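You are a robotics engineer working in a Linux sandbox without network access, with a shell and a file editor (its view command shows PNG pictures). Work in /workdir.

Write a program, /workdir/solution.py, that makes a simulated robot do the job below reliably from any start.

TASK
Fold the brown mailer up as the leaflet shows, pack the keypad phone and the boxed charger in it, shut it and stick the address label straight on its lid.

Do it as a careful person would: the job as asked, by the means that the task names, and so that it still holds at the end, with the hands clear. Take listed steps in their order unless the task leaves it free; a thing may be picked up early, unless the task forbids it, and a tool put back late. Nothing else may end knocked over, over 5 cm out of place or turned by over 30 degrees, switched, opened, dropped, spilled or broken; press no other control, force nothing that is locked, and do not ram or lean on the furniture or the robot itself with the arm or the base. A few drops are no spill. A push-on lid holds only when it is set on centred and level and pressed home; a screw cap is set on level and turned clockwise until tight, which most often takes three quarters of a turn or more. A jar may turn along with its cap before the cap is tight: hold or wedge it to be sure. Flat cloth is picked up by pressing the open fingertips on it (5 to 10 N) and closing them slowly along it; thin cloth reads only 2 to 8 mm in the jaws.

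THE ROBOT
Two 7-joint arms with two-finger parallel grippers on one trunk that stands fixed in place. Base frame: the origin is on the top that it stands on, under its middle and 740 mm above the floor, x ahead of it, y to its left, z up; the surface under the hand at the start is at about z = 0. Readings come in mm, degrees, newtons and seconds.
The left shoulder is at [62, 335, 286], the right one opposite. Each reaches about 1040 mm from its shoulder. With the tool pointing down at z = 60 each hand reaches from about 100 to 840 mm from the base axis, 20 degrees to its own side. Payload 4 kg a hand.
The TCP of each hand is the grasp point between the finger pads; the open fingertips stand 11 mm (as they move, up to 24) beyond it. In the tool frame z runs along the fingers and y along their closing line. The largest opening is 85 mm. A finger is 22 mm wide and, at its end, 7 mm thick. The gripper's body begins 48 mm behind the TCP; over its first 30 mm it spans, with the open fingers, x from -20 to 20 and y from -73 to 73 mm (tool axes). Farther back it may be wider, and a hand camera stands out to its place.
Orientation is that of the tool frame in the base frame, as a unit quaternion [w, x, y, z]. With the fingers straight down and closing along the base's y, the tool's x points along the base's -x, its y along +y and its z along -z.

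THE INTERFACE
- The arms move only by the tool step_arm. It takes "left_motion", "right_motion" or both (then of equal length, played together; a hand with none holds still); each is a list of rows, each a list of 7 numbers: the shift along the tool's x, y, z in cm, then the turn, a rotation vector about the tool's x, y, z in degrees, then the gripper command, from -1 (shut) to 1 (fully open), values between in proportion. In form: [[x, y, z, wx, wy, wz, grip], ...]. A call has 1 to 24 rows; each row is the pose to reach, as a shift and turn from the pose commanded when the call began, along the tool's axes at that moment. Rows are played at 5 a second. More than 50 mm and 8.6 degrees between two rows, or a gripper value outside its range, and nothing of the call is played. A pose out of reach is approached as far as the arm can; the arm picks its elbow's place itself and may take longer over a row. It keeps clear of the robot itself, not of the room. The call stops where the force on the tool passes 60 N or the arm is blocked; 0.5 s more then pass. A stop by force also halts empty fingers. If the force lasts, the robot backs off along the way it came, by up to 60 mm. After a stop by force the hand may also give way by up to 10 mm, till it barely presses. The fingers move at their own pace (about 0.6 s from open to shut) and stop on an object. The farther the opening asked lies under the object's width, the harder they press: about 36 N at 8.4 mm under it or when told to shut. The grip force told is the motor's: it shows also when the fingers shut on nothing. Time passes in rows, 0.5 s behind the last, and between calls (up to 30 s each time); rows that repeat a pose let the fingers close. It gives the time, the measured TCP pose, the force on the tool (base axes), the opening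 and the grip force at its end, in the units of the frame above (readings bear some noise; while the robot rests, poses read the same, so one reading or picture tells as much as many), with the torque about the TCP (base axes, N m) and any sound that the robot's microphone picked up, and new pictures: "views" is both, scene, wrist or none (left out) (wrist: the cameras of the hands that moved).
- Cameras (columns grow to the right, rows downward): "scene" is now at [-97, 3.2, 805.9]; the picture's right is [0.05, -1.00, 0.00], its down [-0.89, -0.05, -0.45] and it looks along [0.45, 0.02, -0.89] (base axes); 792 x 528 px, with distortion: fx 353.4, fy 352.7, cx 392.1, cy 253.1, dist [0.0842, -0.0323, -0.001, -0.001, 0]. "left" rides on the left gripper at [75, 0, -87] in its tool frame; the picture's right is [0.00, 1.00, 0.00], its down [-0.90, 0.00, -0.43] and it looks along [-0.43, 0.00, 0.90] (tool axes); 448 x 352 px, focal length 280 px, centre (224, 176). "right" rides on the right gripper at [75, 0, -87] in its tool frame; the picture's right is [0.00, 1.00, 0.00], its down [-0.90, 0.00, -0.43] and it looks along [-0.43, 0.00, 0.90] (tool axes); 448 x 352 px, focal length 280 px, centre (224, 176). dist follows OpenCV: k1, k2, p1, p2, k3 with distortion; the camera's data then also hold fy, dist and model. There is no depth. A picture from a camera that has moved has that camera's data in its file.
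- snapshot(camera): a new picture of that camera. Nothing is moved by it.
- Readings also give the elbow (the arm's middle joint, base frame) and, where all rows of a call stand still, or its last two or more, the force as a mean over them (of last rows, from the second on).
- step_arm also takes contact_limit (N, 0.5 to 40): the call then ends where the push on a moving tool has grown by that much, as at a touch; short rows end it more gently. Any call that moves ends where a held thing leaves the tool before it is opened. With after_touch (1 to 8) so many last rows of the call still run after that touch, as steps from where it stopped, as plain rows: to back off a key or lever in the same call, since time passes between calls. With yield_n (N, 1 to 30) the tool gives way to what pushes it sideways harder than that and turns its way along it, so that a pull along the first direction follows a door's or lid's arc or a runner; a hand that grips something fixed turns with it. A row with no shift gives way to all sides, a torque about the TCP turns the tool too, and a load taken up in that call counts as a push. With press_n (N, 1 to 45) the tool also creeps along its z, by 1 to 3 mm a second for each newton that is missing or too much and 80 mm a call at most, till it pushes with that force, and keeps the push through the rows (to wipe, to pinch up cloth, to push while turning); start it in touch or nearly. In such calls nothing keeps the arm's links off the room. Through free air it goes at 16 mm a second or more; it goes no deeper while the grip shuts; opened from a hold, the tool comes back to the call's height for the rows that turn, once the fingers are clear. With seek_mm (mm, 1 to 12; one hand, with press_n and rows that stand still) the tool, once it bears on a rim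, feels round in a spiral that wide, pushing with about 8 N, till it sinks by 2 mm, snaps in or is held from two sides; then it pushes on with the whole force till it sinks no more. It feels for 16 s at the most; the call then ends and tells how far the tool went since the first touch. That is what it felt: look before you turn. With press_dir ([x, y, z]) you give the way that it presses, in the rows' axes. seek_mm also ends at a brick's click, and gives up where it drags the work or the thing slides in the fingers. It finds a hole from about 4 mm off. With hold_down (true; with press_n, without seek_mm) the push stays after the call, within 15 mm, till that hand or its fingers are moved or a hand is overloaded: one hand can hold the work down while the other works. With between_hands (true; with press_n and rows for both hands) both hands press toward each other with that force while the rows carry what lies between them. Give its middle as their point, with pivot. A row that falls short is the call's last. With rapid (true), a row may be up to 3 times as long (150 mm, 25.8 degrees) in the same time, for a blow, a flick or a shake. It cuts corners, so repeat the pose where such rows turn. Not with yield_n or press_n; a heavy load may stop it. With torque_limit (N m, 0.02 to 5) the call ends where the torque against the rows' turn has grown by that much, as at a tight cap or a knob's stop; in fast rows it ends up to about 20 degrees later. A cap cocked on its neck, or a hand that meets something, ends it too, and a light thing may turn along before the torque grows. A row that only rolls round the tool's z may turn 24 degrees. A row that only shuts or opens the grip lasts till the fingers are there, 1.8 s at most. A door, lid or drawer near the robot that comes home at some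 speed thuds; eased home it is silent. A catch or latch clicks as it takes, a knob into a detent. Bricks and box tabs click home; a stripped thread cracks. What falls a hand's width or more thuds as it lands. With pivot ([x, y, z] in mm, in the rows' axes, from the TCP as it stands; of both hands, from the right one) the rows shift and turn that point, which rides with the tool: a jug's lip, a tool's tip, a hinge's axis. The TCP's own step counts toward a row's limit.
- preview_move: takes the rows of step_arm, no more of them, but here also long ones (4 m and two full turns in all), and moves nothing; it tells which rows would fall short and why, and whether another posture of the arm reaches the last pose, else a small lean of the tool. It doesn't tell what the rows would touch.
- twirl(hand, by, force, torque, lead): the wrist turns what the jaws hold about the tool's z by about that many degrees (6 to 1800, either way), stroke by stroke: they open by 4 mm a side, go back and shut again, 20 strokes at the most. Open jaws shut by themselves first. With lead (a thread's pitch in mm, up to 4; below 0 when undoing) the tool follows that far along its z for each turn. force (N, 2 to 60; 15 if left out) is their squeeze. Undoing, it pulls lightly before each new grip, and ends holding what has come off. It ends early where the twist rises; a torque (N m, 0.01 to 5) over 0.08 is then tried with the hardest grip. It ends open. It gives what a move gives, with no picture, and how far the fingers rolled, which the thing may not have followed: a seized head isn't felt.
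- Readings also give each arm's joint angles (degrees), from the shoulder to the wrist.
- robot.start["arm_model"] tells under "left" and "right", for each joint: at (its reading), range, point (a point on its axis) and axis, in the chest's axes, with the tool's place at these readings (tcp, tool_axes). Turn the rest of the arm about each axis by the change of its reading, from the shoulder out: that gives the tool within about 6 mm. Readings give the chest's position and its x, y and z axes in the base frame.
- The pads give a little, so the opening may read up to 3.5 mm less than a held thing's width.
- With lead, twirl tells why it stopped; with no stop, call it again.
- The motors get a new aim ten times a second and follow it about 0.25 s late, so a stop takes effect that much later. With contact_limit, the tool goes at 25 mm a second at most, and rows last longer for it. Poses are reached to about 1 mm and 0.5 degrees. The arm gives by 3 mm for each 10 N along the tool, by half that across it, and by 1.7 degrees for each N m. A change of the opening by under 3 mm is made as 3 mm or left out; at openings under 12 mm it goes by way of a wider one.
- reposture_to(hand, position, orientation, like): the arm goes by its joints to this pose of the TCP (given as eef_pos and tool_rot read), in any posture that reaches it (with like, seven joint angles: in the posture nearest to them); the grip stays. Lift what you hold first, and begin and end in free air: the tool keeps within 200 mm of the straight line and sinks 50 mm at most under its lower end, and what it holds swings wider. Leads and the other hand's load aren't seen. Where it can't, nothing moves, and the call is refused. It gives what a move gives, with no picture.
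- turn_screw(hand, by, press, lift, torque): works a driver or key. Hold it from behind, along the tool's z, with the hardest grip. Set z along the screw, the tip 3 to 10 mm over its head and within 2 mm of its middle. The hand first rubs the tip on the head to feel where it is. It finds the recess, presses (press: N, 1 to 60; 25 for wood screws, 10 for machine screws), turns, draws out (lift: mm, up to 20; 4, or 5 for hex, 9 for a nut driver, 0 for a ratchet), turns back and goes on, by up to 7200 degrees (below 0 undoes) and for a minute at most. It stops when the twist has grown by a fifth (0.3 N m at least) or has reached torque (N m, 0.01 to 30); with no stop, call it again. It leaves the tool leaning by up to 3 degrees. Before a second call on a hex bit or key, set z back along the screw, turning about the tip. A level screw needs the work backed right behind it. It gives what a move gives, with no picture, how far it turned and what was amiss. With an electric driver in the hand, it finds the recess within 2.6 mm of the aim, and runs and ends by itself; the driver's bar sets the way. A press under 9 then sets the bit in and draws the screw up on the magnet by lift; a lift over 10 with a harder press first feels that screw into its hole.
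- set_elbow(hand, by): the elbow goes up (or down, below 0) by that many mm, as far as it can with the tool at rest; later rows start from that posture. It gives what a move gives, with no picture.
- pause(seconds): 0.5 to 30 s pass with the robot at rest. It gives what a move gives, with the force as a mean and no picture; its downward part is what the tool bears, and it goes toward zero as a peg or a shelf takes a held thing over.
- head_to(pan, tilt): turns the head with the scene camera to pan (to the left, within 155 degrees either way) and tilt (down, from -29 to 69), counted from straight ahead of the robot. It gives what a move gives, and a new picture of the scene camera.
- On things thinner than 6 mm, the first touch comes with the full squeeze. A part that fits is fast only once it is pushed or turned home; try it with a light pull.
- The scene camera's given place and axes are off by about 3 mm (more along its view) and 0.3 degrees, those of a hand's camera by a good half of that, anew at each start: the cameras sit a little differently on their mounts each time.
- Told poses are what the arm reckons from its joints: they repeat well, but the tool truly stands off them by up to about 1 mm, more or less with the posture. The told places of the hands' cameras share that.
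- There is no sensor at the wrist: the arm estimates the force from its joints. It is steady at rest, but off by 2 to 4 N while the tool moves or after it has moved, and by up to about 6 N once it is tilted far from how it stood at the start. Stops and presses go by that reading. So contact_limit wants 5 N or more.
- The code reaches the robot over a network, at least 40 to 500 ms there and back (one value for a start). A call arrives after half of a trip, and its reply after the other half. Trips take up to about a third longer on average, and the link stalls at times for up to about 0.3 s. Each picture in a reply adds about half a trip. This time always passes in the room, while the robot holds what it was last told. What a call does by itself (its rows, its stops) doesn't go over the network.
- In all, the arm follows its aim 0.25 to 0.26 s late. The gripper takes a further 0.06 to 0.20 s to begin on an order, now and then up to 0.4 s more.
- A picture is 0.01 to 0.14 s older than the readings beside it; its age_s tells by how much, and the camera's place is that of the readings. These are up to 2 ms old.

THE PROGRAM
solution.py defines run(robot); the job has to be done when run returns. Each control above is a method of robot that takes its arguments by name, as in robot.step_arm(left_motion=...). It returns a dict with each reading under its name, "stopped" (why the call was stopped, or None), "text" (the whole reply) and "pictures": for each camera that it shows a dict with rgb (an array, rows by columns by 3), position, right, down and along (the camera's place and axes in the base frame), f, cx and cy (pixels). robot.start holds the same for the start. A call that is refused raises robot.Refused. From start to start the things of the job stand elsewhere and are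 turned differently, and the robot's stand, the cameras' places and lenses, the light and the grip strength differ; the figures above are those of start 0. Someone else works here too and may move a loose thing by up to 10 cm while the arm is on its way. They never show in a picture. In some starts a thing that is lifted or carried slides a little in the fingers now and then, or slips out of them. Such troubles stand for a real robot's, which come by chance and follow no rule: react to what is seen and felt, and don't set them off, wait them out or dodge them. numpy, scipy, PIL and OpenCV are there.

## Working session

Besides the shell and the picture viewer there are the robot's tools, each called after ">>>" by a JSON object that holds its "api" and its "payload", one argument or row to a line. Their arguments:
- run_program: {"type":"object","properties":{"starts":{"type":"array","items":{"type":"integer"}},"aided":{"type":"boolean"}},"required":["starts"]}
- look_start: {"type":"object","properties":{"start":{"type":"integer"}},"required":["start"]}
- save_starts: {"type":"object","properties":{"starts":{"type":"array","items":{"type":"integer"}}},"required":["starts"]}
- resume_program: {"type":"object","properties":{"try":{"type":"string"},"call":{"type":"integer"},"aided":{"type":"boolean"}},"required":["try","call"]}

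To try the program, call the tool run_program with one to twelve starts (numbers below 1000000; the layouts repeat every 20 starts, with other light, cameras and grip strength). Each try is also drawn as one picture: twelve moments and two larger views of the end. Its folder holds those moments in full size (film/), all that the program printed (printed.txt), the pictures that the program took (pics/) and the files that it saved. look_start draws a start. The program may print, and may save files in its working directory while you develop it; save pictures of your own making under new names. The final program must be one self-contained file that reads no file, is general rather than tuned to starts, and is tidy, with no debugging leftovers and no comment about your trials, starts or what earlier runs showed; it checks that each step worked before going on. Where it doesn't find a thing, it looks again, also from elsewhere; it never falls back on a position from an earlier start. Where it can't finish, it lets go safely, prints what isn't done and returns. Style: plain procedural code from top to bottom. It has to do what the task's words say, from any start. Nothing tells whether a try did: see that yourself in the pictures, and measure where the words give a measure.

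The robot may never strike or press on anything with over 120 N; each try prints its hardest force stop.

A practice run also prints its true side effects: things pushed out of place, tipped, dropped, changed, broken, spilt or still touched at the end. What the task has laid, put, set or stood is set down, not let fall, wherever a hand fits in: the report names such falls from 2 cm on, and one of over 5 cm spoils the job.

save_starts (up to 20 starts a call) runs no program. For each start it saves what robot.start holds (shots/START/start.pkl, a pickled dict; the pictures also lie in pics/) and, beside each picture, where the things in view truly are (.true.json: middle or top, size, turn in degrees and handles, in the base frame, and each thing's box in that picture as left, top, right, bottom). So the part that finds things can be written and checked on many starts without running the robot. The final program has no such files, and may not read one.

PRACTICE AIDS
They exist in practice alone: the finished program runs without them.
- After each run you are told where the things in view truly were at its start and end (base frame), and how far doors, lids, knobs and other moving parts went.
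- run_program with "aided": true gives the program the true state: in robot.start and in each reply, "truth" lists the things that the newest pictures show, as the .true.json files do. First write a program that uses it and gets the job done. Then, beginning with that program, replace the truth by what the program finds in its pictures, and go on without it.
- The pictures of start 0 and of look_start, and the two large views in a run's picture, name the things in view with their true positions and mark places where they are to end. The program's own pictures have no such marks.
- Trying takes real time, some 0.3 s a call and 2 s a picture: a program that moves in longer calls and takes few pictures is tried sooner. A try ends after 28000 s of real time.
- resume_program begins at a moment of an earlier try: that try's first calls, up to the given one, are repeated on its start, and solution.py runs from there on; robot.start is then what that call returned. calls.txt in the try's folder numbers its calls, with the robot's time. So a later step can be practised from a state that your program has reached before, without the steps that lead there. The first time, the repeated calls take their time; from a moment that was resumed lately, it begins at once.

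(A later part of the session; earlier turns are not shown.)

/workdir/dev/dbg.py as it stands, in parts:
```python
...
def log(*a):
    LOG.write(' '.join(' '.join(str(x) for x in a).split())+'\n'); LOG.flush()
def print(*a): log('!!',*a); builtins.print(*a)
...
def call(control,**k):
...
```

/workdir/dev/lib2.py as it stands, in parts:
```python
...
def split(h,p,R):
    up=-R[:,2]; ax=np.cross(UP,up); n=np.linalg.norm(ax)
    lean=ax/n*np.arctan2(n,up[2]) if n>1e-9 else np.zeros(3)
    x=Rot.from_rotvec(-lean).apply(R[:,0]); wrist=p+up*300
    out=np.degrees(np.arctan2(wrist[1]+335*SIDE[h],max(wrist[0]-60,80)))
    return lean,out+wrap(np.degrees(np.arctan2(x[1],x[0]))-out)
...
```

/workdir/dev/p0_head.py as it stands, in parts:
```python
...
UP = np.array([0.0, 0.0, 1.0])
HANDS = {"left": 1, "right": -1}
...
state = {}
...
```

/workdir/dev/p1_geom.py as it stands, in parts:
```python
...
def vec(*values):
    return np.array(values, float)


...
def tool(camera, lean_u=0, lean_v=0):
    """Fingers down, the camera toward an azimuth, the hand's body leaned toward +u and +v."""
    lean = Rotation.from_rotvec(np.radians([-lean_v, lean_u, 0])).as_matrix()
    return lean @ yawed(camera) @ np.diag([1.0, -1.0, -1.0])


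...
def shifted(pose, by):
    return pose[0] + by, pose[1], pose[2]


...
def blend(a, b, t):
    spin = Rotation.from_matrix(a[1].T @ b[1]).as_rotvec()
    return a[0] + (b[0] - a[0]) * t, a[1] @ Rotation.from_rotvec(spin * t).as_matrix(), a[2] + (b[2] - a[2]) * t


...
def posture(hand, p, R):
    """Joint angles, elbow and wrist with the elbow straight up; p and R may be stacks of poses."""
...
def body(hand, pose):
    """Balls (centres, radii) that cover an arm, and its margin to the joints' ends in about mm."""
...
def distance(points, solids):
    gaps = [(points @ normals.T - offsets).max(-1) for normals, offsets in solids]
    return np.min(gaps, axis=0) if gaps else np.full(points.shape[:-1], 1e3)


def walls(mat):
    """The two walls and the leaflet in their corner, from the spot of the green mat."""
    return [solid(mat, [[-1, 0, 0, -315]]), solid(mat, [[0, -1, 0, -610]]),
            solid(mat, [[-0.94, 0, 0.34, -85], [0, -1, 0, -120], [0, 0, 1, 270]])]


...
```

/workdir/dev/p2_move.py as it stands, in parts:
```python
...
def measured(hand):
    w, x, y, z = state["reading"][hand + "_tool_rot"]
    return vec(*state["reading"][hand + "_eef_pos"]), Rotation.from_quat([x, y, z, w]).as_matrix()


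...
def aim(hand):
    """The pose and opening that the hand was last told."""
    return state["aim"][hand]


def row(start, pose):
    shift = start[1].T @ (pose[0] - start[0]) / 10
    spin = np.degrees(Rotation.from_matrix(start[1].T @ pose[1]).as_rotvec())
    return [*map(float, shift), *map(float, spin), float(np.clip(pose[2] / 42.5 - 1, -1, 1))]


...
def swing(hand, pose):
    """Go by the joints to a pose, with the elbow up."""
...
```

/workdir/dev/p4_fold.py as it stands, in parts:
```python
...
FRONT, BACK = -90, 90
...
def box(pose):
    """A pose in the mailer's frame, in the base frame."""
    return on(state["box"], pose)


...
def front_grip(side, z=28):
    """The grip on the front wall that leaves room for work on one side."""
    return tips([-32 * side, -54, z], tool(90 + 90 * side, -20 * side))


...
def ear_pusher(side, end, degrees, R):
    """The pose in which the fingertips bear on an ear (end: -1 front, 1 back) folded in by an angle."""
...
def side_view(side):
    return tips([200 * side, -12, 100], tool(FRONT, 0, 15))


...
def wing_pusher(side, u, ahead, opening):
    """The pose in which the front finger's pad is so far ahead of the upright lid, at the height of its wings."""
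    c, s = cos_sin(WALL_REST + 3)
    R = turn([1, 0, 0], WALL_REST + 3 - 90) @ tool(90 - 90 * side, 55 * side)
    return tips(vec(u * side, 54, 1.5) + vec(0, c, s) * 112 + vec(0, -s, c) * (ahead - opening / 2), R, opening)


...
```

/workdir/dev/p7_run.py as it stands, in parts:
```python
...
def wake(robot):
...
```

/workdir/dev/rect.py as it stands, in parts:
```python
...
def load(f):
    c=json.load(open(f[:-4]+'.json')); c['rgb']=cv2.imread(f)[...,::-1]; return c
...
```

```bash
cd /workdir; cat > tmp/q.py <<'E'
exec(open('/workdir/tmp/off.py').read())
import sys
for f in sys.argv[1:]:
    r=pickle.load(gzip.open(sorted(glob.glob(f'/workdir/runs/*{f.split("/")[0]}'))[-1]+f'/look{int(f.split("/")[1]):03d}.pkl'))
    state.update(reading=r['reading'])
    print(f,r['who'],'mat',vec(*r['mat']).round() if 'mat' in r else None)
    for h in HANDS:
        q,e,w=posture(h,*measured(h)); print('  ',h,'true',vec(*r['reading'][h+'_joint angles']),'model',q,'elbow',vec(*r['reading'][h+'_elbow']).round(),e.round(),'wrist',w.round(),'wall',distance(np.array([e,w]),r['walls']).round())
E
python tmp/q.py 056_start186/194 056_start180/226 056_start180/258; ls runs/056_start186/film; grep -E '^(19[0-9]|17[0-9])' runs/056_start186/calls.txt | head -5
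```

```text
056_start186/194 fold_back_wall mat [ 434. -170.   -0.]
   left true [ -8.2  38.2  -2.8 121.5 -47.4  32.3  49.7] model [ -6.   38.1   0.  121.7 -49.9  33.5  51.9] elbow [316. 372. 617.] [318. 357. 617.] wrist [426. 369. 323.] wall [83. 71.]
   right true [ 59.7  25.3  -4.5 128.4 -11.7  16.2 -52.9] model [ 63.5  25.1   0.  128.5 -18.3  16.7 -46.5] elbow [ 155. -178.  666.] [ 140. -170.  667.] wrist [202. -45. 386.] wall [589. 435.]
056_start180/226 fold_ear mat [326.   1. -45.]
   left true [-39.4  30.9  -3.  136.9 -39.3  27.  -25.5] model [-36.9  30.8   0.  137.  -41.7  28.  -23. ] elbow [224. 471. 647.] [232. 459. 648.] wrist [286. 499. 341.] wall [352. 286.]
   right true [ 73.4  36.4   3.8  93.6  15.5  43.7 -71.6] model [ 71.1  36.5   0.   93.6  18.8  44.2 -74.5] elbow [137. -92. 624.] [141. -93. 624.] wrist [219. 134. 422.] wall [357. 388.]
056_start180/258 fold_side mat [326.   1. -45.]
   left true [-40.8  30.8  -4.6 137.1 -37.7  26.1 -27.8] model [-37.   30.6   0.  137.2 -41.5  27.6 -23.8] elbow [219. 475. 648.] [231. 459. 649.] wrist [284. 499. 342.] wall [353. 287.]
   right true [ 81.9  37.3  17.8  93.4   2.5  42.9 -59.5] model [ 70.8  36.7   0.   93.   18.3  44.3 -72.7] elbow [102. -77. 620.] [143. -92. 624.] wrist [222. 136. 423.] wall [356. 387.]
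00_0s.png
01_19s.png
02_41s.png
03_75s.png
04_116s.png
05_139s.png
06_173s.png
07_205s.png
08_243s.png
09_301s.png
10_350s.png
11_386s.png
170 307.9 s reposture_to
171 313.6 s reposture_to
172 315.7 s step_arm
173 317.5 s step_arm
174 318.2 s step_arm
```

View /workdir/runs/056_start186/film.png

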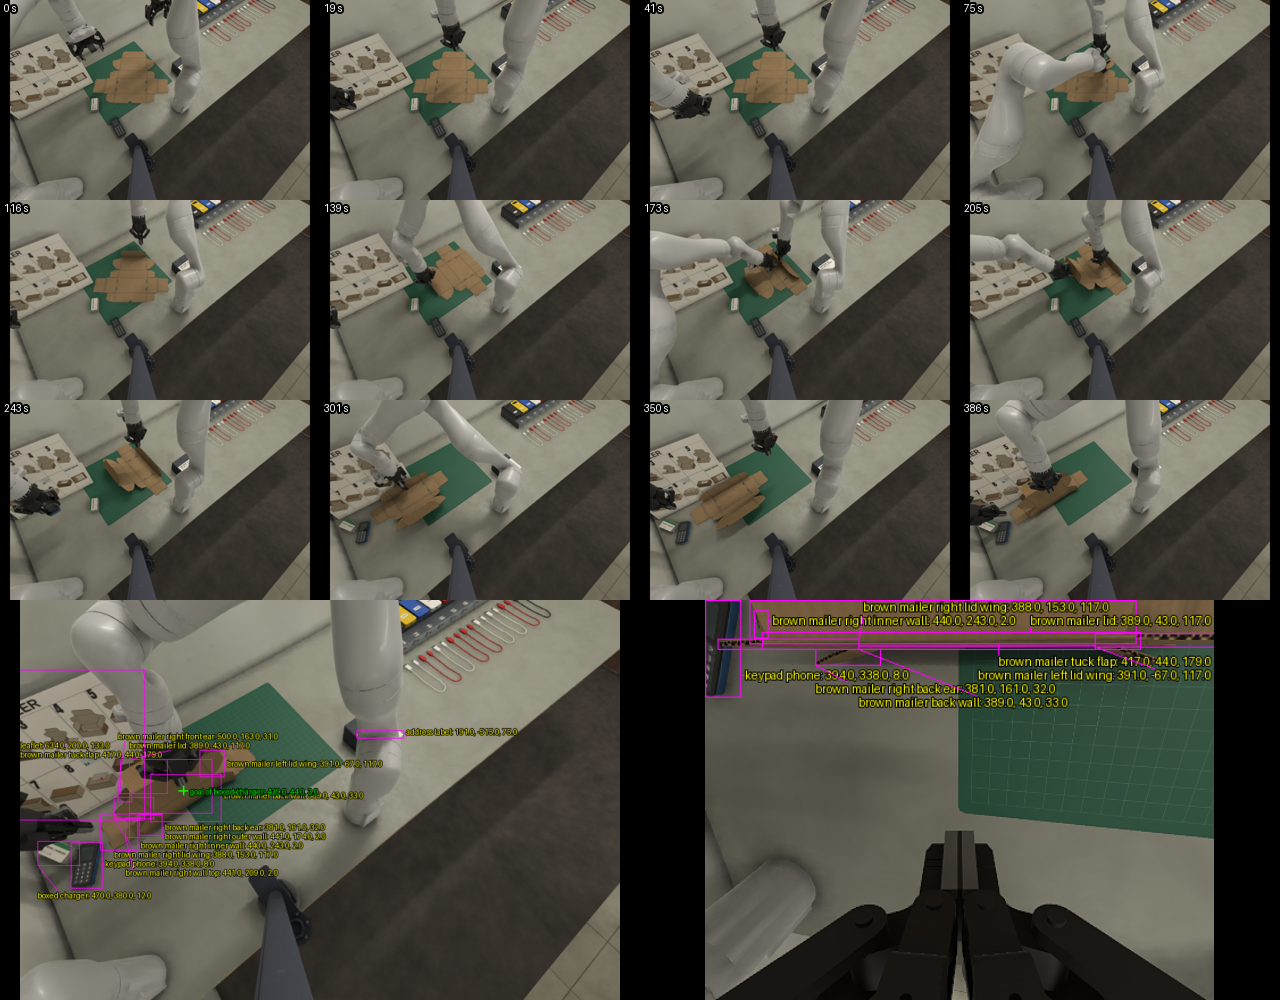

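```bash
cd /workdir; cat > tmp/q2.py <<'E'
exec(open('/workdir/tmp/off.py').read())
state.update(box=(258,347,100))
side,end=-1,1
R = tool(FRONT, 48 * side, -8)
start = shifted(ear_pusher(side, end, 0, R), vec(0, 14 * end, 0))
outside = shifted(start, vec(45 * side, 0, 5))
beside = shifted(outside, vec(0, -75 * end, 15))
for p in (side_view(side),beside,outside,start):
    print(posture('right',*box(p)[:2]), body('right',box(p))[2])
state.update(box=(350,-46,81))
for p in (wing_pusher(1,175,-25,0),wing_pusher(1,124,-25,0)):
    print(posture('left',*box(p)[:2]), body('left',box(p))[2])
E
python tmp/q2.py; grep -E "^L3[67]" runs/056_start192/log.txt | cut -c1-60; grep -hE "^m.* e(1[0-9][0-9]|2[0-9][0-9]|[89][0-9])( |$)" runs/05[36]*/log.txt | awk '{print $2}' | sort | uniq -c | sort -rn
```

```text
(array([ 71.2,  36.8,   0. ,  92.9,  18.9,  44.5, -74. ]), array([141.4, -91.5, 623.2]), array([219.4, 137.1, 422.5])) 97.48059400556697
(array([ 41.5,  49.6,   0. , 114.9, -97.7,  44.6,  59.9]), array([ 300.2, -117.7,  558.9]), array([363. , -62.1, 256.3])) 97.87899999055105
(array([  48. ,   50.3,    0. ,  126.3, -115.8,   47.1,   76.4]), array([276.7, -89. , 554.8]), array([289.2, -75.1, 241.3])) 68.34246183510007
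(array([  53.5,   51.6,    0. ,  120.7, -117.8,   44.7,   71.4]), array([256.2, -64.7, 547.5]), array([281.4, -30.8, 236.3])) 64.45073021049382
(array([-19.1,  38.9,   0. , 141.9, -67.3,  55. ,   9.4]), array([309.8, 416.5, 613.7]), array([305.8, 415.1, 299.7])) 12.735475359723011
(array([ -8.3,  39.1,   0. , 145.5, -80.7,  54.4,  14.1]), array([322.7, 368.4, 612.7]), array([297.8, 364.8, 299.7])) -8.998216784219949
L375 lock_side [349. -46. 82.] err[-0.6 1.2 1.2] V0.98 78:1/
     44 fold_ear
     11 raise_side
     11 >raise_end
      8 roll_side
      8 hold
      5 scoop
      4 withdraw
      4 slide
      4 lock_side
      3 raise_lid
      3 fold_wing
      2 pinch
      2 let_go
      2 >pick
      2 >fold_wing
      2 >fold_back_wall
      1 fold_side
      1 >shut
      1 >rest
      1 >raise_lid
```

```bash
cd /workdir; cat dev/mk.sh; cat > dev/e27.py <<'E'
def J(tag,h):
    q,e,w=posture(h,*measured(h)); r=state['reading']
    log(tag,f"t{r['time']:.1f}",'true',vec(*r[h+'_joint angles']).round(),'model',q.round(),'de',(vec(*r[h+'_elbow'])-e).round())
def raw(h,poses):
    r=call('step_arm',**{h+'_motion':[row(aim(h),p) for p in poses]}); state['aim'][h]=poses[-1] if not r['stopped'] else (*measured(h),0)
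def line(tag,h,goal,n):
    a=aim(h)
    for i in range(n): raw(h,[blend(a,goal,(i+1)/n)]); J(tag,h)
def run(robot):
    wake(robot)
    state.update(box=(258,347,100),walls=walls((428,224,0)))
    swing('left',(vec(300,620,300),tool(0),0))
    side,end=-1,1; h='right'
    R = tool(FRONT, 48 * side, -8)
    start = shifted(ear_pusher(side, end, 0, R), vec(0, 14 * end, 70))
    outside = shifted(start, vec(45 * side, 0, 5))
    beside = shifted(outside, vec(0, -75 * end, 15))
    swing(h,box(beside)); J('swung',h)
    raw(h,[aim(h)]*5); J('still',h)
    line('out',h,box(outside),5); line('start',h,box(start),2)
    raw(h,[aim(h)]*5); J('still',h)
    swing(h,aim(h)); J('swung',h)
    raw(h,[aim(h)]*5); J('still',h)
    line('up',h,shifted(aim(h),UP*10),2)
    state.update(box=(420,-100,90))
    swing(h,box(shifted(side_view(side),UP*70))); J('swung',h)
    line('tilt',h,box(beside),9)
    line('out',h,box(outside),3); line('start',h,box(start),2)
    swing(h,aim(h)); J('swung',h)
    line('in',h,shifted(aim(h),vec(0,90,0)),3)
    swing(h,(vec(400,-200,200),tool(0),0)); J('swung',h)
    line('y',h,shifted(aim(h),vec(0,-280,0)),7)
    line('x',h,shifted(aim(h),vec(-160,0,0)),4)
E
dev/mk.sh dev/e27.py
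```

```text
#!/bin/bash
cd /workdir; cat dev/p[0-8]_*.py dev/dbg.py "$@" > solution.py; date
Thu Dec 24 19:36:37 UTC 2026
```

>>> {"api": "run_program", "payload": {
  "starts": [5],
  "aided": true
}}

```text
start 5: the program ran to its end; ended at 76 s after 46 calls; force stops 0; side effects: none; picture: runs/057_start5/film.png
truly, at the start (base frame, mm): brown mailer middle [344.0, 218.0, 2.0], turned -84.0 degrees; keypad phone middle [167.0, 581.0, 8.0], turned 146.0 degrees; brown mailer inside top [348.0, 219.0, 3.0], turned -84.0 degrees; boxed charger middle [375.0, 647.0, 12.0], turned -42.0 degrees; address label middle [240.0, -131.0, 75.0], turned -54.0 degrees; brown mailer right wall top middle [362.0, 55.0, 2.0], turned to 0.0 degrees (shut 90.0, open 0.0); brown mailer right inner wall middle [365.0, 20.0, 2.0], turned to 0.0 degrees (shut 90.0, open 0.0); brown mailer right outer wall middle [358.0, 89.0, 2.0], turned to -0.0 degrees (shut 90.0, open 0.0); brown mailer right back ear middle [440.0, 109.0, 2.0], turned to 0.0 degrees (shut 90.0, open 0.0); label feeder middle [270.0, -109.0, 38.0], turned -54.0 degrees; brown mailer right front ear middle [273.0, 91.0, 2.0], turned to -0.0 degrees (shut 90.0, open 0.0); brown mailer right lid wing middle [525.0, 127.0, 2.0], turned to 0.0 degrees (shut 90.0, open 0.0); brown mailer back wall middle [429.0, 228.0, 2.0], turned to -0.0 degrees (shut 90.0, open 0.0); brown mailer left inner wall middle [323.0, 416.0, 2.0], turned to 0.0 degrees (shut 90.0, open 0.0); brown mailer front wall middle [259.0, 209.0, 2.0], turned to 0.0 degrees (shut 90.0, open 0.0); brown mailer lid middle [513.0, 237.0, 2.0], turned to -0.0 degrees (shut 90.0, open 0.0)
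truly, at the end (base frame, mm): brown mailer middle [344.0, 218.0, 2.0], turned -84.0 degrees; keypad phone middle [167.0, 581.0, 8.0], turned 146.0 degrees; brown mailer inside top [348.0, 219.0, 3.0], turned -84.0 degrees; boxed charger middle [375.0, 647.0, 12.0], turned -42.0 degrees; address label middle [240.0, -131.0, 75.0], turned -54.0 degrees; white lead middle [283.0, -473.0, 2.0]; narrow plug middle [376.0, -492.0, 4.0], turned -90.0 degrees; wide plug middle [376.0, -452.0, 4.0], turned -90.0 degrees; loan phone middle [559.0, -488.0, 68.0], turned -90.0 degrees; loan phone middle [559.0, -556.0, 68.0], turned -90.0 degrees; brown mailer left inner wall middle [323.0, 416.0, 2.0], turned to 0.0 degrees (shut 90.0, open 0.0); loan phone middle [559.0, -624.0, 68.0], turned -90.0 degrees; leaflet middle [616.0, 592.0, 133.0], turned -97.0 degrees; brown mailer left wall top middle [326.0, 382.0, 2.0], turned to 0.0 degrees (shut 90.0, open 0.0); brown mailer left outer wall middle [330.0, 348.0, 2.0], turned to -0.0 degrees (shut 90.0, open 0.0); label feeder middle [270.0, -109.0, 38.0], turned -54.0 degrees
truly, parts that move: brown mailer right wall top turns from 90 (shut) to 0 (open) degrees: 0 at the start, 0 to 0 on the way, 0 at the end; brown mailer right inner wall turns from 90 (shut) to 0 (open) degrees: 0 at the start, 0 to 0 on the way, 0 at the end; brown mailer right outer wall turns from 90 (shut) to 0 (open) degrees: -0 at the start, -0 to -0 on the way, -0 at the end; brown mailer right back ear turns from 90 (shut) to 0 (open) degrees: 0 at the start, 0 to 0 on the way, 0 at the end; brown mailer right front ear turns from 90 (shut) to 0 (open) degrees: -0 at the start, -0 to -0 on the way, -0 at the end; brown mailer right lid wing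 turns from 90 (shut) to 0 (open) degrees: 0 at the start, 0 to 0 on the way, 0 at the end; brown mailer back wall turns from 90 (shut) to 0 (open) degrees: -0 at the start, -0 to -0 on the way, -0 at the end; brown mailer left inner wall turns from 90 (shut) to 0 (open) degrees: 0 at the start, 0 to 0 on the way, 0 at the end
```

```bash
cd /workdir; grep -v '^m' runs/057_start5/log.txt | sed -E 's/\[ +/[/g; s/\.( |\])/\1/g; s/  +/ /g' | cut -c1-150
```

```text
swung t14.2 true [41 40 -0 115 -87 44 45] model [41 40 0 115 -87 44 45] de [4 -5 -0]
still t16.0 true [41 40 -0 115 -87 44 45] model [41 40 0 115 -87 44 45] de [4 -5 -1]
out t17.6 true [42 39 -1 117 -90 43 48] model [43 39 0 117 -90 44 48] de [6 -7 -0]
out t18.6 true [42 39 -2 120 -93 42 52] model [44 39 0 120 -94 43 52] de [8 -8 -1]
out t20.1 true [43 39 -2 122 -97 42 55] model [45 39 0 122 -97 43 55] de [9 -10 -1]
out t21.7 true [44 39 -3 124 -101 42 58] model [46 39 0 124 -101 43 58] de [10 -11 -0]
out t23.2 true [46 39 -3 126 -105 41 62] model [48 39 0 127 -105 43 61] de [12 -11 -0]
start t24.3 true [48 40 -4 124 -106 40 60] model [51 40 0 124 -106 42 59] de [14 -12 -1]
start t25.3 true [50 41 -5 121 -107 38 58] model [53 41 0 121 -107 41 57] de [18 -14 -1]
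still t27.2 true [50 41 -5 121 -107 38 58] model [53 41 0 121 -107 41 57] de [18 -14 -1]
swung t28.4 true [53 41 -0 121 -107 41 57] model [53 41 0 121 -107 41 57] de [5 -4 -0]
still t30.2 true [53 41 -0 121 -107 41 57] model [53 41 0 121 -107 41 57] de [5 -5 -0]
up t31.3 true [53 40 -0 121 -106 40 56] model [53 40 0 121 -106 41 56] de [5 -5 -0]
up t32.5 true [53 39 -1 121 -105 40 55] model [53 39 0 121 -105 40 55] de [6 -5 -1]
swung t38.9 true [6 8 1 125 3 33 -8] model [6 8 0 125 3 33 -8] de [0 -5 -0]
tilt t40.0 true [-5 9 -6 124 -7 34 4] model [1 9 0 124 -9 34 6] de [-0 -12 -1]
tilt t41.0 true [-12 12 -8 122 -17 37 17] model [-5 12 0 123 -19 38 20] de [-1 -15 -1]
tilt t42.1 true [-17 16 -9 121 -23 40 25] model [-9 15 0 121 -26 42 28] de [-4 -19 -0]
tilt t43.3 true [-22 19 -10 120 -27 44 32] model [-13 19 0 120 -32 46 37] de [-6 -24 -1]
tilt t44.3 true [-27 24 -13 118 -30 48 36] model [-17 23 0 118 -35 50 42] de [-10 -33 -2]
tilt t45.3 true [-30 28 -14 116 -32 52 41] model [-20 27 0 116 -38 55 47] de [-13 -38 -3]
tilt t46.5 true [-33 33 -14 113 -32 56 44] model [-22 32 0 114 -39 60 50] de [-17 -43 -4]
tilt t47.5 true [-35 38 -14 111 -33 60 46] model [-24 37 0 111 -40 64 53] de [-21 -47 -5]
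tilt t48.6 true [-36 43 -15 108 -33 64 47] model [-26 42 0 108 -41 69 55] de [-25 -51 -5]
out t49.6 true [-38 42 -15 113 -34 61 50] model [-28 41 0 113 -41 67 58] de [-26 -50 -5]
out t50.7 true [-40 42 -15 117 -33 59 53] model [-29 40 0 117 -41 64 61] de [-28 -50 -5]
out t51.7 true [-42 41 -15 121 -33 56 56] model [-31 40 0 121 -40 62 65] de [-30 -49 -6]
start t52.8 true [-40 41 -16 123 -36 53 56] model [-28 40 0 124 -43 60 65] de [-30 -56 -6]
start t53.8 true [-38 42 -18 125 -38 50 56] model [-25 40 0 125 -47 58 66] de [-28 -63 -9]
swung t55.6 true [-26 40 -1 125 -47 58 66] model [-25 40 0 125 -47 58 66] de [-4 -8 -1]
in t56.7 true [-23 39 -3 128 -50 54 65] model [-20 39 0 127 -52 56 66] de [-7 -15 -0]
in t57.8 true [-20 39 -6 129 -55 51 64] model [-15 39 0 129 -57 54 67] de [-7 -26 -1]
in t58.8 true [-16 39 -8 130 -59 48 64] model [-10 39 0 130 -62 53 67] de [-7 -35 -2]
swung t64.1 true [21 15 1 111 -0 55 -20] model [21 15 0 111 -0 55 -21] de [1 -5 -0]
y t65.2 true [16 14 2 113 -1 54 -14] model [15 14 0 113 -0 54 -14] de [0 -3 -0]
y t66.2 true [11 13 4 114 -1 54 -7] model [8 13 0 114 -0 54 -8] de [0 -1 -1]
y t67.3 true [6 12 6 115 -2 54 0] model [1 12 0 115 -0 53 -1] de [-1 2 -0]
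y t68.3 true [1 12 7 114 -2 54 8] model [-5 12 0 114 -0 54 5] de [0 4 -0]
y t69.4 true [-4 13 9 114 -3 54 15] model [-12 13 0 113 -0 54 12] de [1 7 -0]
y t70.5 true [-9 14 11 112 -4 55 22] model [-18 14 0 111 -0 55 18] de [3 10 -1]
y t71.5 true [-14 16 12 109 -4 55 28] model [-24 16 0 109 -0 55 24] de [5 13 -0]
x t72.6 true [-16 11 13 116 -3 53 30] model [-27 12 0 115 -0 53 27] de [5 10 -0]
x t73.6 true [-18 7 14 122 -2 52 33] model [-30 7 0 121 -0 52 30] de [3 5 -1]
x t74.8 true [-20 2 16 126 -1 51 36] model [-35 3 0 126 -0 51 35] de [-1 -0 -1]
x t75.8 true [-22 -2 18 131 1 51 40] model [-40 -2 -0 130 -0 51 40] de [-6 -8 -1]
```

```bash
cd /workdir; python - <<'E'
import glob,re
for d in sorted(glob.glob('runs/05[36]_*')):
    L=[l for l in open(d+'/log.txt') if l.startswith('m')]
    last={}; out=[]
    for i,l in enumerate(L):
        for m in re.finditer(r'([LR])(\^|~)?\[[^\]]*\] F\[[^\]]*\] w[\d.]+ e(\d+)',l):
            h,k,e=m.group(1),m.group(2),int(m.group(3))
            if k=='^' and last.get(h,0)>55:
                nxt=[int(x.group(1)) for l2 in L[i+1:i+6] for x in re.finditer(h+r'[\^~]?\[[^\]]*\] F\[[^\]]*\] w[\d.]+ e(\d+)',l2)][:2]
                out.append(f"{l.split()[1][:9]}:{last[h]}>{e}>{nxt[0] if nxt else ''}")
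            last[h]=e
    print(d[-3:],' '.join(out)[:420])
E
```

```text
150 hold:124>73>99 hold:99>38>38 raise_end:72>48>28 >raise_li:110>57>55 raise_lid:75>45>5 hold:128>129>170 let_go:170>105>128 >slide:128>12>37 roll_side:86>66>66 >slide:73>55>62 fold_ear:77>57>44 fold_ear:180>32>71 fold_ear:71>46>66 fold_ear:126>40>72 raise_sid:72>45>165 raise_sid:165>29>32 roll_side:104>55>62 >bend_lid:71>48>48
152 >raise_en:88>70>207 hold:207>38>27 scoop:83>56>45 slide:78>53>71 slide:71>45>54 hold:93>64>65 scoop:61>19>13 fold_ear:93>15>2 fold_ear:128>27>66 >fold_win:99>1>6 fold_wing:82>57>89 fold_wing:89>65>64 pinch:96>79>80 fold_side:80>51>54 fold_ear:132>46>80 fold_ear:80>57>94 fold_ear:94>69>34 raise_sid:72>48>57 raise_sid:86>68>72 raise_sid:72>43>8 fold_wing:83>57>85 fold_wing:85>62>62 fold_wing:62>21>6 >bend_lid:65>22>60 
155 hold:77>51>45 roll_side:76>56>55 fold_ear:82>70>55 fold_ear:187>56>99 fold_ear:99>40>59 fold_ear:123>35>66 raise_sid:136>53>56 roll_side:91>26>81 roll_side:81>66>3 roll_side:94>6>41
157 let_go:70>39>37
158 >raise_en:82>60>61 hold:92>2>1 scoop:98>31>37 fold_back:75>55>40 fold_ear:75>46>38 fold_ear:154>47>84 fold_ear:84>61>26
159 scoop:102>38>34 slide:76>49>49 fold_ear:172>59>92 fold_ear:92>66>37
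165 slide:77>52>52 raise_lid:82>60>50 slide:75>48>48 fold_ear:199>42>80 fold_ear:80>51>21 >fold_win:96>74>57 fold_wing:72>48>48 fold_ear:182>24>38 fold_ear:72>43>15 raise_sid:97>14>162 raise_sid:162>70>79 raise_sid:79>48>9
167 scoop:75>48>42 slide:85>67>67 fold_ear:71>48>105 fold_ear:105>44>94 fold_ear:94>6>22 fold_ear:76>51>135 raise_sid:135>65>34 raise_sid:65>42>105 raise_sid:105>42>46 nudge_bac:91>13>40 roll_side:96>12>30 >fold_win:108>58>49 slide:94>73>75 slide:75>42>42 raise_sid:75>53>58
180 hold:90>66>78 let_go:78>51>49 raise_lid:88>63>48 release:78>52>52 fold_ear:87>75>63 fold_ear:71>48>4 fold_ear:114>68>220 withdraw:220>219>219 withdraw:219>219>212 >rest:212>78>18 fold_ear:91>67>219 withdraw:219>52>52 fold_ear:84>60>216 withdraw:216>40>40
181 hold:109>45>60 slide:82>61>83 release:83>58>57 fold_ear:141>41>65 raise_sid:71>50>70 raise_sid:70>36>41 fold_ear:121>71>98 fold_ear:98>25>69
185 release:77>52>53 raise_lid:81>58>50 release:75>46>46 fold_ear:188>68>104 fold_ear:104>26>2 raise_sid:75>49>50 pinch:72>44>36 fold_ear:185>49>68 fold_ear:102>35>9 fold_ear:110>51>89 raise_sid:89>66>128 raise_sid:128>36>39 roll_side:85>64>41 shut:88>69>79 shut:79>51>36
186 slide:78>52>75 release:75>48>48 scoop:92>68>66 scoop:56>20>7 release:76>58>59
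190 hold:92>69>82 hold:82>55>55 raise_lid:74>46>5 release:71>52>52 hold:134>125>130 let_go:130>38>62 withdraw:86>62>62 roll_side:74>54>53 withdraw:74>45>45 withdraw:70>45>45
192 >raise_en:85>70>201 hold:201>37>25 scoop:81>56>44 slide:73>52>70 slide:70>42>49 hold:90>67>67 scoop:63>18>13 >pick:74>46>53 fold_ear:194>13>49 lock_side:96>78>25 fold_wing:88>67>65 fold_ear:92>71>145 fold_ear:145>68>76 fold_ear:76>55>105 fold_ear:105>35>4 raise_sid:77>54>14 raise_sid:62>13>19 roll_side:61>10>46 roll_side:82>59>24 fold_wing:67>29>74 withdraw:74>37>37 >seek:76>76>24 >seek:78>24>2
197 withdraw:71>40>40
199 hold:93>22>31 >raise_li:71>45>44 fold_ear:140>67>105 fold_ear:105>39>13 withdraw:107>39>39 withdraw:87>68>68
```

```bash
cd /workdir; cat > dev/e27.py <<'E'
def J(tag,h):
    q,e,w=posture(h,*measured(h)); r=state['reading']
    log(tag,f"t{r['time']:.1f}",'true',vec(*r[h+'_joint angles']).round(),'model',q.round(),'de',(vec(*r[h+'_elbow'])-e).round())
def raw(h,poses,**k):
    r=call('step_arm',**{h+'_motion':[row(aim(h),p) for p in poses]},**k); state['aim'][h]=poses[-1] if not r['stopped'] else (*measured(h),0)
def line(tag,h,goal,n):
    a=aim(h)
    for i in range(n): raw(h,[blend(a,goal,(i+1)/n)]); J(tag,h)
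def run(robot):
    wake(robot)
    state.update(box=(258,347,100),walls=walls((428,224,0)))
    side,end=-1,1; h='right'
    swing('left',box(front_grip(side,z=40)))
    R = tool(FRONT, 48 * side, -8)
    start = shifted(ear_pusher(side, end, 0, R), vec(0, 14 * end, 0))
    outside = shifted(start, vec(45 * side, 0, 5))
    beside = shifted(outside, vec(0, -75 * end, 15))
    for mode in (0,1,2):
        swing(h,box(side_view(side))); J('swung',h)
        a=aim(h); raw(h,[blend(a,box(beside),(i+1)/5) for i in range(5)],rapid=True); J('flown',h)
        if mode==0: call('set_elbow',hand=h,by=80); J('set',h)
        if mode==1: swing(h,aim(h)); J('reswung',h)
        raw(h,[aim(h)]); J('still',h)
        line('out',h,box(outside),3); line('start',h,box(start),2)
        line('up',h,shifted(aim(h),UP*45),1)
E
dev/mk.sh dev/e27.py
```

```text
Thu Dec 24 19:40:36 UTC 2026
```

>>> {"api": "run_program", "payload": {
  "starts": [5]
}}

```text
start 5: the program crashed; ended at 41 s after 14 calls; force stops 1, the hardest at 60 N; side effects: post box front is still touched; picture: runs/058_start5/film.png
truly, at the start (base frame, mm): brown mailer middle [344.0, 218.0, 2.0], turned -84.0 degrees; keypad phone middle [167.0, 581.0, 8.0], turned 146.0 degrees; brown mailer inside top [348.0, 219.0, 3.0], turned -84.0 degrees; boxed charger middle [375.0, 647.0, 12.0], turned -42.0 degrees; address label middle [240.0, -131.0, 75.0], turned -54.0 degrees; brown mailer right wall top middle [362.0, 55.0, 2.0], turned to 0.0 degrees (shut 90.0, open 0.0); brown mailer right inner wall middle [365.0, 20.0, 2.0], turned to 0.0 degrees (shut 90.0, open 0.0); brown mailer right outer wall middle [358.0, 89.0, 2.0], turned to -0.0 degrees (shut 90.0, open 0.0); brown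 mailer right back ear middle [440.0, 109.0, 2.0], turned to 0.0 degrees (shut 90.0, open 0.0); label feeder middle [270.0, -109.0, 38.0], turned -54.0 degrees; brown mailer right front ear middle [273.0, 91.0, 2.0], turned to -0.0 degrees (shut 90.0, open 0.0); brown mailer right lid wing middle [525.0, 127.0, 2.0], turned to 0.0 degrees (shut 90.0, open 0.0); brown mailer back wall middle [429.0, 228.0, 2.0], turned to -0.0 degrees (shut 90.0, open 0.0); brown mailer left inner wall middle [323.0, 416.0, 2.0], turned to 0.0 degrees (shut 90.0, open 0.0); brown mailer front wall middle [259.0, 209.0, 2.0], turned to 0.0 degrees (shut 90.0, open 0.0); brown mailer lid middle [513.0, 237.0, 2.0], turned to -0.0 degrees (shut 90.0, open 0.0)
truly, at the end (base frame, mm): brown mailer middle [280.0, 195.0, 2.0], turned -75.0 degrees; keypad phone middle [167.0, 581.0, 8.0], turned 146.0 degrees; brown mailer inside top [284.0, 196.0, 3.0], turned -75.0 degrees; boxed charger middle [375.0, 647.0, 12.0], turned -42.0 degrees; address label middle [240.0, -131.0, 75.0], turned -54.0 degrees; brown mailer right front ear middle [229.0, 59.0, 2.0], turned to 1.2 degrees (shut 90.0, open 0.0); brown mailer front wall middle [198.0, 173.0, 2.0], turned to 0.0 degrees (shut 90.0, open 0.0); brown mailer left back ear middle [332.0, 331.0, 2.0], turned to 0.3 degrees (shut 90.0, open 0.0); brown mailer left inner wall middle [230.0, 388.0, 2.0], turned to -0.2 degrees (shut 90.0, open 0.0); brown mailer left wall top middle [239.0, 354.0, 2.0], turned to -0.1 degrees (shut 90.0, open 0.0); brown mailer left outer wall middle [248.0, 321.0, 2.0], turned to 0.2 degrees (shut 90.0, open 0.0); brown mailer right outer wall middle [313.0, 69.0, 2.0], turned to 0.0 degrees (shut 90.0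, open 0.0); brown mailer left lid wing middle [417.0, 344.0, 2.0], turned to 0.1 degrees (shut 90.0, open 0.0); brown mailer right inner wall middle [331.0, 2.0, 2.0], turned to -0.0 degrees (shut 90.0, open 0.0); brown mailer left front ear middle [169.0, 289.0, 2.0], turned to 1.2 degrees (shut 90.0, open 0.0); brown mailer right back ear middle [392.0, 101.0, 2.0], turned to 0.2 degrees (shut 90.0, open 0.0)
truly, parts that move: brown mailer right wall top turns from 90 (shut) to 0 (open) degrees: 0 at the start, 0 to 0 on the way, -0 at the end; brown mailer right inner wall turns from 90 (shut) to 0 (open) degrees: 0 at the start, 0 to 0 on the way, -0 at the end; brown mailer right outer wall turns from 90 (shut) to 0 (open) degrees: -0 at the start, -0 to 0.1 on the way, 0 at the end; brown mailer right back ear turns from 90 (shut) to 0 (open) degrees: 0 at the start, 0 to 0.2 on the way, 0.2 at the end; brown mailer right front ear turns from 90 (shut) to 0 (open) degrees: -0 at the start, -0 to 1.2 on the way, 1.2 at the end; brown mailer right lid wing turns from 90 (shut) to 0 (open) degrees: 0 at the start, 0 to 0 on the way, 0 at the end; brown mailer back wall turns from 90 (shut) to 0 (open) degrees: -0 at the start, -0 to -0 on the way, 0 at the end; brown mailer left inner wall turns from 90 (shut) to 0 (open) degrees: 0 at the start, -0.2 to 0 on the way, -0.2 at the end
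Traceback (most recent call last):
  File "solution.py", line 1779, in run
    if mode==1: swing(h,aim(h)); J('reswung',h)
                ~~~~~^^^^^^^^^^
  File "solution.py", line 325, in swing
    check(not reply["stopped"], reply["stopped"])
    ~~~~~^^^^^^^^^^^^^^^^^^^^^^^^^^^^^^^^^^^^^^^^
  File "solution.py", line 26, in check
    raise Trouble(complaint)
<run_path>.Trouble: stopped (right hand): the force on the tool passed its limit at 60 N (the readings are from after the stop); the commanded pose is now the measured one
```

```bash
cd /workdir; grep -v '^m' runs/058_start5/log.txt | sed -E 's/\[ +/[/g; s/\.( |\])/\1/g; s/  +/ /g' | cut -c1-190
```

```text
swung t16.1 true [72 37 1 93 18 44 -73] model [71 37 0 93 19 45 -74] de [3 -1 0]
flown t18.3 true [7 66 -54 114 19 0 -39] model [41 50 0 115 -98 45 61] de [142 -171 -101]
set t24.2 true [7 66 -54 114 18 0 -38] model [42 49 0 115 -98 44 60] de [142 -171 -100]
still t25.2 true [7 66 -54 114 18 0 -38] model [42 50 0 115 -98 44 60] de [142 -172 -100]
out t26.3 true [9 66 -52 118 17 -5 -38] model [43 50 0 119 -104 45 66] de [145 -167 -96]
out t27.4 true [12 65 -50 122 16 -10 -38] model [46 50 0 123 -110 46 72] de [149 -160 -92]
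out t28.4 true [15 65 -48 125 14 -16 -38] model [48 50 0 127 -117 47 77] de [153 -153 -87]
start t29.4 true [18 65 -48 122 13 -16 -39] model [51 51 0 124 -117 46 74] de [158 -143 -86]
start t30.4 true [21 66 -48 120 11 -15 -39] model [54 52 0 121 -118 45 72] de [163 -134 -85]
up t31.5 true [20 59 -51 120 9 -11 -41] model [54 45 0 121 -112 42 63] de [166 -124 -81]
swung t35.3 true [71 37 0 93 19 44 -74] model [71 37 0 93 19 44 -74] de [5 -2 -0]
flown t37.3 true [8 66 -54 114 20 1 -41] model [42 49 0 115 -97 44 59] de [142 -171 -100]
!! m14 run ['stopped (right hand): the force on the tool passed its limit at 60 N (the readings are from after the stop); the commanded pose is now the measured on']
```

```bash
cd /workdir; for s in 190 199; do echo "### $s"; awk '/STEP 4/{f=1} f' runs/056_start$s/log.txt | grep -E '^(!!|==|L|T|m[0-9]+ (roll|lock|nudge))' | grep -v 'out of reach' | sed -E 's/\[ +/[/g; s/\.( |\])/\1/g; s/  +/ /g; s/[0-9]+:[0-9]+[\/ ]//g' | cut -c1-165 | head -52; done
```

```text
### 190
== STEP 4 folding the back wall after call 97
== slide [485 -15 110]
L103 slide [423 -90 0] err[-0.6 -0.3 0.4] A0.96 FW80 TF82 BW32
L114 slide [483 -15 110] err[-0.9 -2 0 ] A0.96 FW79 TF82 BW30
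L121 fold_back_wall [483 -14 110] err[-1.2 -1.1 0.4] A0.97 FW79 TF85 BW29
L131 fold_back_wall [483 -14 110] err[-4.2 -1.1 -0.6] V0.69 FW79 TF85 BW80/91 ?RBE=-20 ?LBE=-43
!! Trying again: the mailer is not where it was
L139 recover [483 -14 110] err[-4.2 -1.1 -0.6] FW79 TF85 BW80/91 ?RBE=-20 ?LBE=-20
L139 search_mailer [487 -11 111] A0.81 FW80 TF85 BW80
== STEP 5 folding one side after call 139
== slide [500 -120 90]
L143 slide [486 -12 111] err[-0.7 1 0 ] A0.95 FW78 TF85 BW80/88 ?RBE=-20 ?LBE=-20
L151 slide [498 -120 90] err[-1.8 0.5 -0.2] A0.97 FW80 TF85 BW83 ?RBE=-20 ?LBE=-20
L158 fold_side [499 -121 90] err[-1.4 0.4 -0.2] A0.96 FW80 TF84 BW84 ?RBE=-20 ?LBE=-20
L164 fold_side [500 -121 89] err[-0.1 0.1 -0.5] A0.96 FW91 TF85 BW83 ?RBE=-20 ?LBE=-20
L172 fold_ear [500 -121 89] err[0.3 0.6 -0.7] V0.36 A0.97 FW91 TF85 BW83 LFE90/93 ?RBE=-20 ?LBE=-20
L180 fold_ear [502 -120 89] err[0.1 0 -0.2] V1.00 A0.96 FW92 TF85 BW80 LFE90/93 LBE90 ?RBE=-20
L191 raise_side [504 -120 88] err[-0.2 -0.2 -0.8] V0.94 A0.97 FW91 TF85 BW79 LFE90/93 LBE90 LOW37 ?RBE=-17
m192 nudge_back_wall t423 R[-112 141 128] F[1 -1 -1] w0.0 e10
m193 nudge_back_wall t426 R[-112 110 129] F[-1 0 -2] w0.0 e15
m194 nudge_back_wall t428 R[-214 60 127] F[0 1 1] w0.0 e30
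m195 roll_side t430 R[-249 -8 35] F[1 0 -2] w0.0 e36
m196 roll_side t433 R[-92 -16 103] F[-1 -1 2] w62.0 e61
m197 roll_side t434 R[-76 -15 74] F[-0 -1 1] w62.0 e61
m198 roll_side t436 R[-82 -14 61] F[0 -1 4] w59.6 e61
m199 roll_side t439 R[-93 -11 20] F[-2 -1 3] w11.6 e61
m200 roll_side t440 R[-94 -10 20] F[1 -0 3] w10.8 e62
T201 roll g8.8 FW90 BW80 RBE-17 LFE90 LLW5 LOW90 LWT64 LIW114 err[0.8 -0.2 -0.8]
m202 roll_side t444 R[-94 -9 9] F[-2 -1 -1] w9.2 e65
T203 roll g14.9 FW90 BW81 RBE-17 LFE90 LLW5 LOW90 LWT64 LIW116 err[1.8 -1.2 0.2]
m204 roll_side t446 R[-94 -9 14] F[1 -1 -1] w26.8 e64
m205 roll_side t448 R[-95 -17 85] F[0 -1 -0] w26.4 e60
m206 lock_side t450 R[-199 -12 99] F[1 -0 -0] w0.0 e86
L209 lock_side [503 -123 88] err[-0.4 -2 -0.6] V-0.98 A0.97 FW91 TF85 BW83 LFE90 LBE90 LOW46 LWT45/39 LIW60/67 ?RBE=-17 ?LLW=5
!! Trying again: the fold did not set: [('outer', -1), ('top', -1), ('inner', -1)]
L221 recover [500 -119 91] err[0.2 0.4 0.6] V-0.72 A0.94 FW91/80 TF84 BW82 LFE90 LBE90 LOW45 LWT45/39 LIW60/67 ?RBE=-17 ?LLW=5
L227 fold_side [499 -119 90] err[-0.5 0.4 0.2] V-0.90 A0.97 FW81 TF84 BW83 LFE90 LBE90 LOW44 LWT45/39 LIW60/67 ?RBE=-17 ?LLW=5
L233 fold_side [500 -118 90] err[-0.4 -0.4 -0.4] V-0.92 A0.97 FW90 TF84 BW82 LFE90 LBE90 LOW45 LWT45/39 LIW60/66 ?RBE=-17 ?LLW=5
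m234 nudge_back_wall t493 R[-111 140 127] F[1 -0 -1] w0.0 e23
m235 nudge_back_wall t496 R[-111 110 128] F[0 0 -1] w0.0 e28
m236 nudge_back_wall t498 R[-214 60 127] F[1 -0 -1] w0.0 e45
m237 roll_side t503 R[-73 -14 61] F[0 -0 -1] w58.4 e69
m238 roll_side t507 R[-92 -10 19] F[2 -2 1] w16.4 e74
m239 roll_side t509 R^[-92 -10 19] F[2 -1 0] w16.4 e54
m240 roll_side t510 R[-93 -10 19] F[3 -0 0] w9.2 e53
T241 roll g17.5 FW90 BW86 LFE90 LBE90 LLW5 LOW90 LWT64 LIW116 err[-1.4 -1.4 -0.4]
m242 roll_side t514 R[-94 -9 9] F[3 -3 -3] w9.2 e53
T243 roll g14.5 FW90 BW86 LFE90 LBE90 LLW5 LOW90 LWT70 LIW110 err[-0.4 -0.4 -0.4]
m244 roll_side t516 R[-95 -9 14] F[1 -2 -0] w26.8 e53
m245 roll_side t517 R[-95 -16 85] F[0 -1 -0] w26.4 e49
m246 lock_side t520 R[-199 -12 100] F[0 1 -0] w0.0 e74
L249 lock_side [500 -118 90] err[-0.8 -0.1 -0 ] V-0.89 A0.97 FW91 TF83 BW86 LFE90 LBE90 LOW50 LWT45/39 LIW60/68 ?RBE=-17 ?LLW=5
### 199
== STEP 4 folding the back wall after call 104
== slide [425 135 90]
L110 slide [410 5 0] err[-1.7 1.8 0.3] A0.96 FW80 TF82 BW33
L119 slide [423 137 90] err[-1.7 0.1 -0.2] A0.97 FW80 TF82 BW29
L126 fold_back_wall [425 138 91] err[0.4 0.8 0.5] A0.91 FW80 TF83 BW27
L134 fold_back_wall [425 138 91] err[-2.6 0.8 0.5] V0.66 FW80/76 TF83 BW80/92 ?RBE=-22 ?LBE=-46
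!! Trying again: the mailer is not where it was
L142 recover [425 138 90] err[-3.1 1.3 0.3] A0.74 FW76 TF83 BW79/92 ?RBE=-22 ?LBE=-22
== STEP 5 folding one side after call 142
== slide [470 0 90]
L146 slide [425 139 91] err[-2 1.2 0.5] A0.96 FW75 TF83/112 BW81/93 ?RBE=-22 ?LBE=-22
L154 slide [468 0 90] err[-2 1 -0.1] A0.97 FW79 TF83 BW84 ?RBE=-22 ?LBE=-22
L161 fold_side [469 -0 90] err[-1.4 0.9 -0.2] A0.96 FW80 TF82 BW84 ?RBE=-22 ?LBE=-22
L167 fold_side [469 -1 90] err[-1.9 1 -0.2] A0.97 FW90 TF83 BW83 ?LBE=-22
L175 fold_ear [469 -1 90] err[-1.7 0.8 -0.3] V0.60 A0.97 FW90 TF83 BW83 LFE90 ?LBE=-22
L185 fold_ear [470 0 89] err[-1.9 0.1 0.3] V0.93 A0.97 FW91 TF83 BW79/76 LFE90 LBE90
L196 raise_side [471 -1 89] err[-1.5 1.2 0.1] V0.91 A0.97 FW90 TF83 BW78 LFE90 LBE90 LOW38 ?RBE=-18
m197 nudge_back_wall t396 R[-111 140 128] F[-1 0 1] w0.0 e4
m198 nudge_back_wall t398 R[-112 110 128] F[1 -1 0] w0.0 e9
m199 nudge_back_wall t401 R[-214 60 128] F[1 -0 1] w0.0 e20
m200 roll_side t403 R[-250 -8 34] F[1 0 1] w0.0 e25
m201 roll_side t406 R[-92 -16 103] F[1 -2 2] w62.7 e58
m202 roll_side t407 R[-77 -15 74] F[-0 0 2] w62.7 e62
m203 roll_side t409 R[-82 -14 60] F[3 -1 2] w59.9 e61
m204 roll_side t411 R[-92 -12 23] F[1 -1 10] w16.5 e62
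m205 roll_side t413 R[-95 -12 22] F[0 0 6] w9.2 e62
T206 roll g30.8 FW90 BW78 RBE-18 LFE90 LLW6 LOW90 LWT58 LIW122 err[-0.5 1.2 0.1]
m207 roll_side t416 R[-95 -12 15] F[0 -3 12] w9.2 e62
T208 roll g23.8 FW90 BW80 RBE-18 LFE90 LLW6 LOW90 LWT58 LIW121 err[-0.5 0.2 0.1]
m209 roll_side t418 R[-95 -9 14] F[2 0 2] w26.3 e62
m210 roll_side t420 R[-95 -16 85] F[1 1 0] w26.0 e61
m211 lock_side t421 R[-200 -12 100] F[-0 -1 -0] w0.0 e107
L214 lock_side [471 -4 89] err[-1.5 -3.3 0.1] V-0.98 A0.97 FW90 TF83 BW81 LFE90 LBE90 LOW46/42 LWT45/36 LIW60/70 ?RBE=-18 ?LLW=6
!! Trying again: the fold did not set: [('outer', -1), ('top', -1), ('inner', -1)]
L226 recover [468 2 91] err[-0.8 0.7 0.1] V-0.71 A0.94 FW90/81 TF83 BW82 LFE90 LBE90 LOW43 LWT45/36 LIW60/70 ?RBE=-18 ?LLW=6
L232 fold_side [468 2 91] err[-1 1.4 0.2] V-0.95 A0.97 FW81 TF83 BW82 LFE90 LBE90 LOW42 LWT45/36 LIW60/70 ?RBE=-18 ?LLW=6
L238 fold_side [468 2 91] err[-1.6 1.7 0.1] V-0.98 A0.97 FW90 TF83 BW82 LFE90 LBE90 LOW42 LWT45/36 LIW60/70 ?RBE=-18 ?LLW=6
m239 nudge_back_wall t462 R[-112 140 128] F[-1 0 -0] w0.0 e13
m240 nudge_back_wall t465 R[-112 110 128] F[0 -0 0] w0.0 e13
m241 nudge_back_wall t467 R[-215 60 128] F[-0 0 0] w0.0 e1
m242 roll_side t472 R[-75 -15 66] F[0 -0 9] w58.8 e19
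m243 roll_side t474 R[-74 -15 67] F[1 0 8] w39.2 e20
!! m243 roll_side ['stopped in row 8 (right hand): the force on the tool passed its limit at 69 N (the readings are from after the stop); the commanded pose is now t
m244 roll_side t476 R[-68 -17 70] F[1 3 11] w7.6 e15
!! m244 roll_side ['stopped in row 7 (right hand): the force on the tool passed its limit at 65 N (the readings are from after the stop); the commanded pose is now t
T245 roll g11.5 FW90 BW86 TF82 LFE91 LLW6 LOW56 LWT58 LIW60 err[-3.6 -3.3 0.1]
m246 roll_side t480 R[-66 -18 69] F[0 0 5] w0.0 e12
!! m246 roll_side ['stopped in row 11 (right hand): the force on the tool passed its limit at 64 N (the readings are from after the stop); the commanded pose is now 
T247 roll g33.5 FW90 BW87 TF82 LFE94 LLW6 LOW58 LWT49 LIW69 err[-4.6 -2.3 0.1]
m248 roll_side t484 R[-91 -15 31] F[2 3 38] w36.1 e17
m249 roll_side t485 R[-95 -16 83] F[2 0 -2] w35.6 e14
m250 lock_side t487 R[-200 -12 99] F[-0 -2 -0] w35.3 e57
```

```bash
cd /workdir; cat tmp/ang.py; python - <<'E'
import glob,gzip,pickle,re
for d in sorted(glob.glob('runs/05[36]_*')):
    out=[];prev=None
    for f in sorted(glob.glob(d+'/look*.pkl')):
        r=pickle.load(gzip.open(f))
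        if r['who'] not in('fold_back_wall','fold_side','fold_ear','raise_side','through','roll_side','lock_side'): continue
        if r['locked']: break
        T={e['name'].replace('brown mailer ',''):e for e in r.get('truth',[])}
        if 'back wall' in T and T['back wall']['now']>50 and 'scene' in r['pictures'] or ('back wall' in T and r['who'] in('roll_side','through')):
            s=f"{r['who'].replace('fold_','')[:4]}{T['back wall']['now']:.0f}"+(f"/e{T['left back ear']['now']:.0f}" if 'left back ear' in T else '')+(f"/t{T['left wall top']['now']:.0f}" if 'left wall top' in T and T['left wall top']['now']>30 else '')
            if s!=prev: out.append(s)
            prev=s
    print(d[-3:],' '.join(out[:11]))
E
```

```text
import sys,glob,gzip,pickle
names=sys.argv[2].split(',')
for d in sorted(glob.glob('/workdir/runs/'+sys.argv[1])):
    out=[];last=None
    for f in sorted(glob.glob(d+'/look*.pkl')):
        r=pickle.load(gzip.open(f)); T={e['name'].replace('brown mailer ',''):e for e in r.get('truth') or []}
        v=[T[n]['now'] if n in T else None for n in names]
        if all(x is not None for x in v) and any(abs(x)>5 for x in v):
            s=r['who'][:9]+':'+'/'.join(f'{x:.0f}' for x in v)
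            if s!=last: out.append(s)
            last=s
    print(d[-8:],' '.join(out[:int(sys.argv[3]) if len(sys.argv)>3 else 99]))Traceback (most recent call last):
  File "<stdin>", line 7, in <module>
KeyError: 'locked'
```

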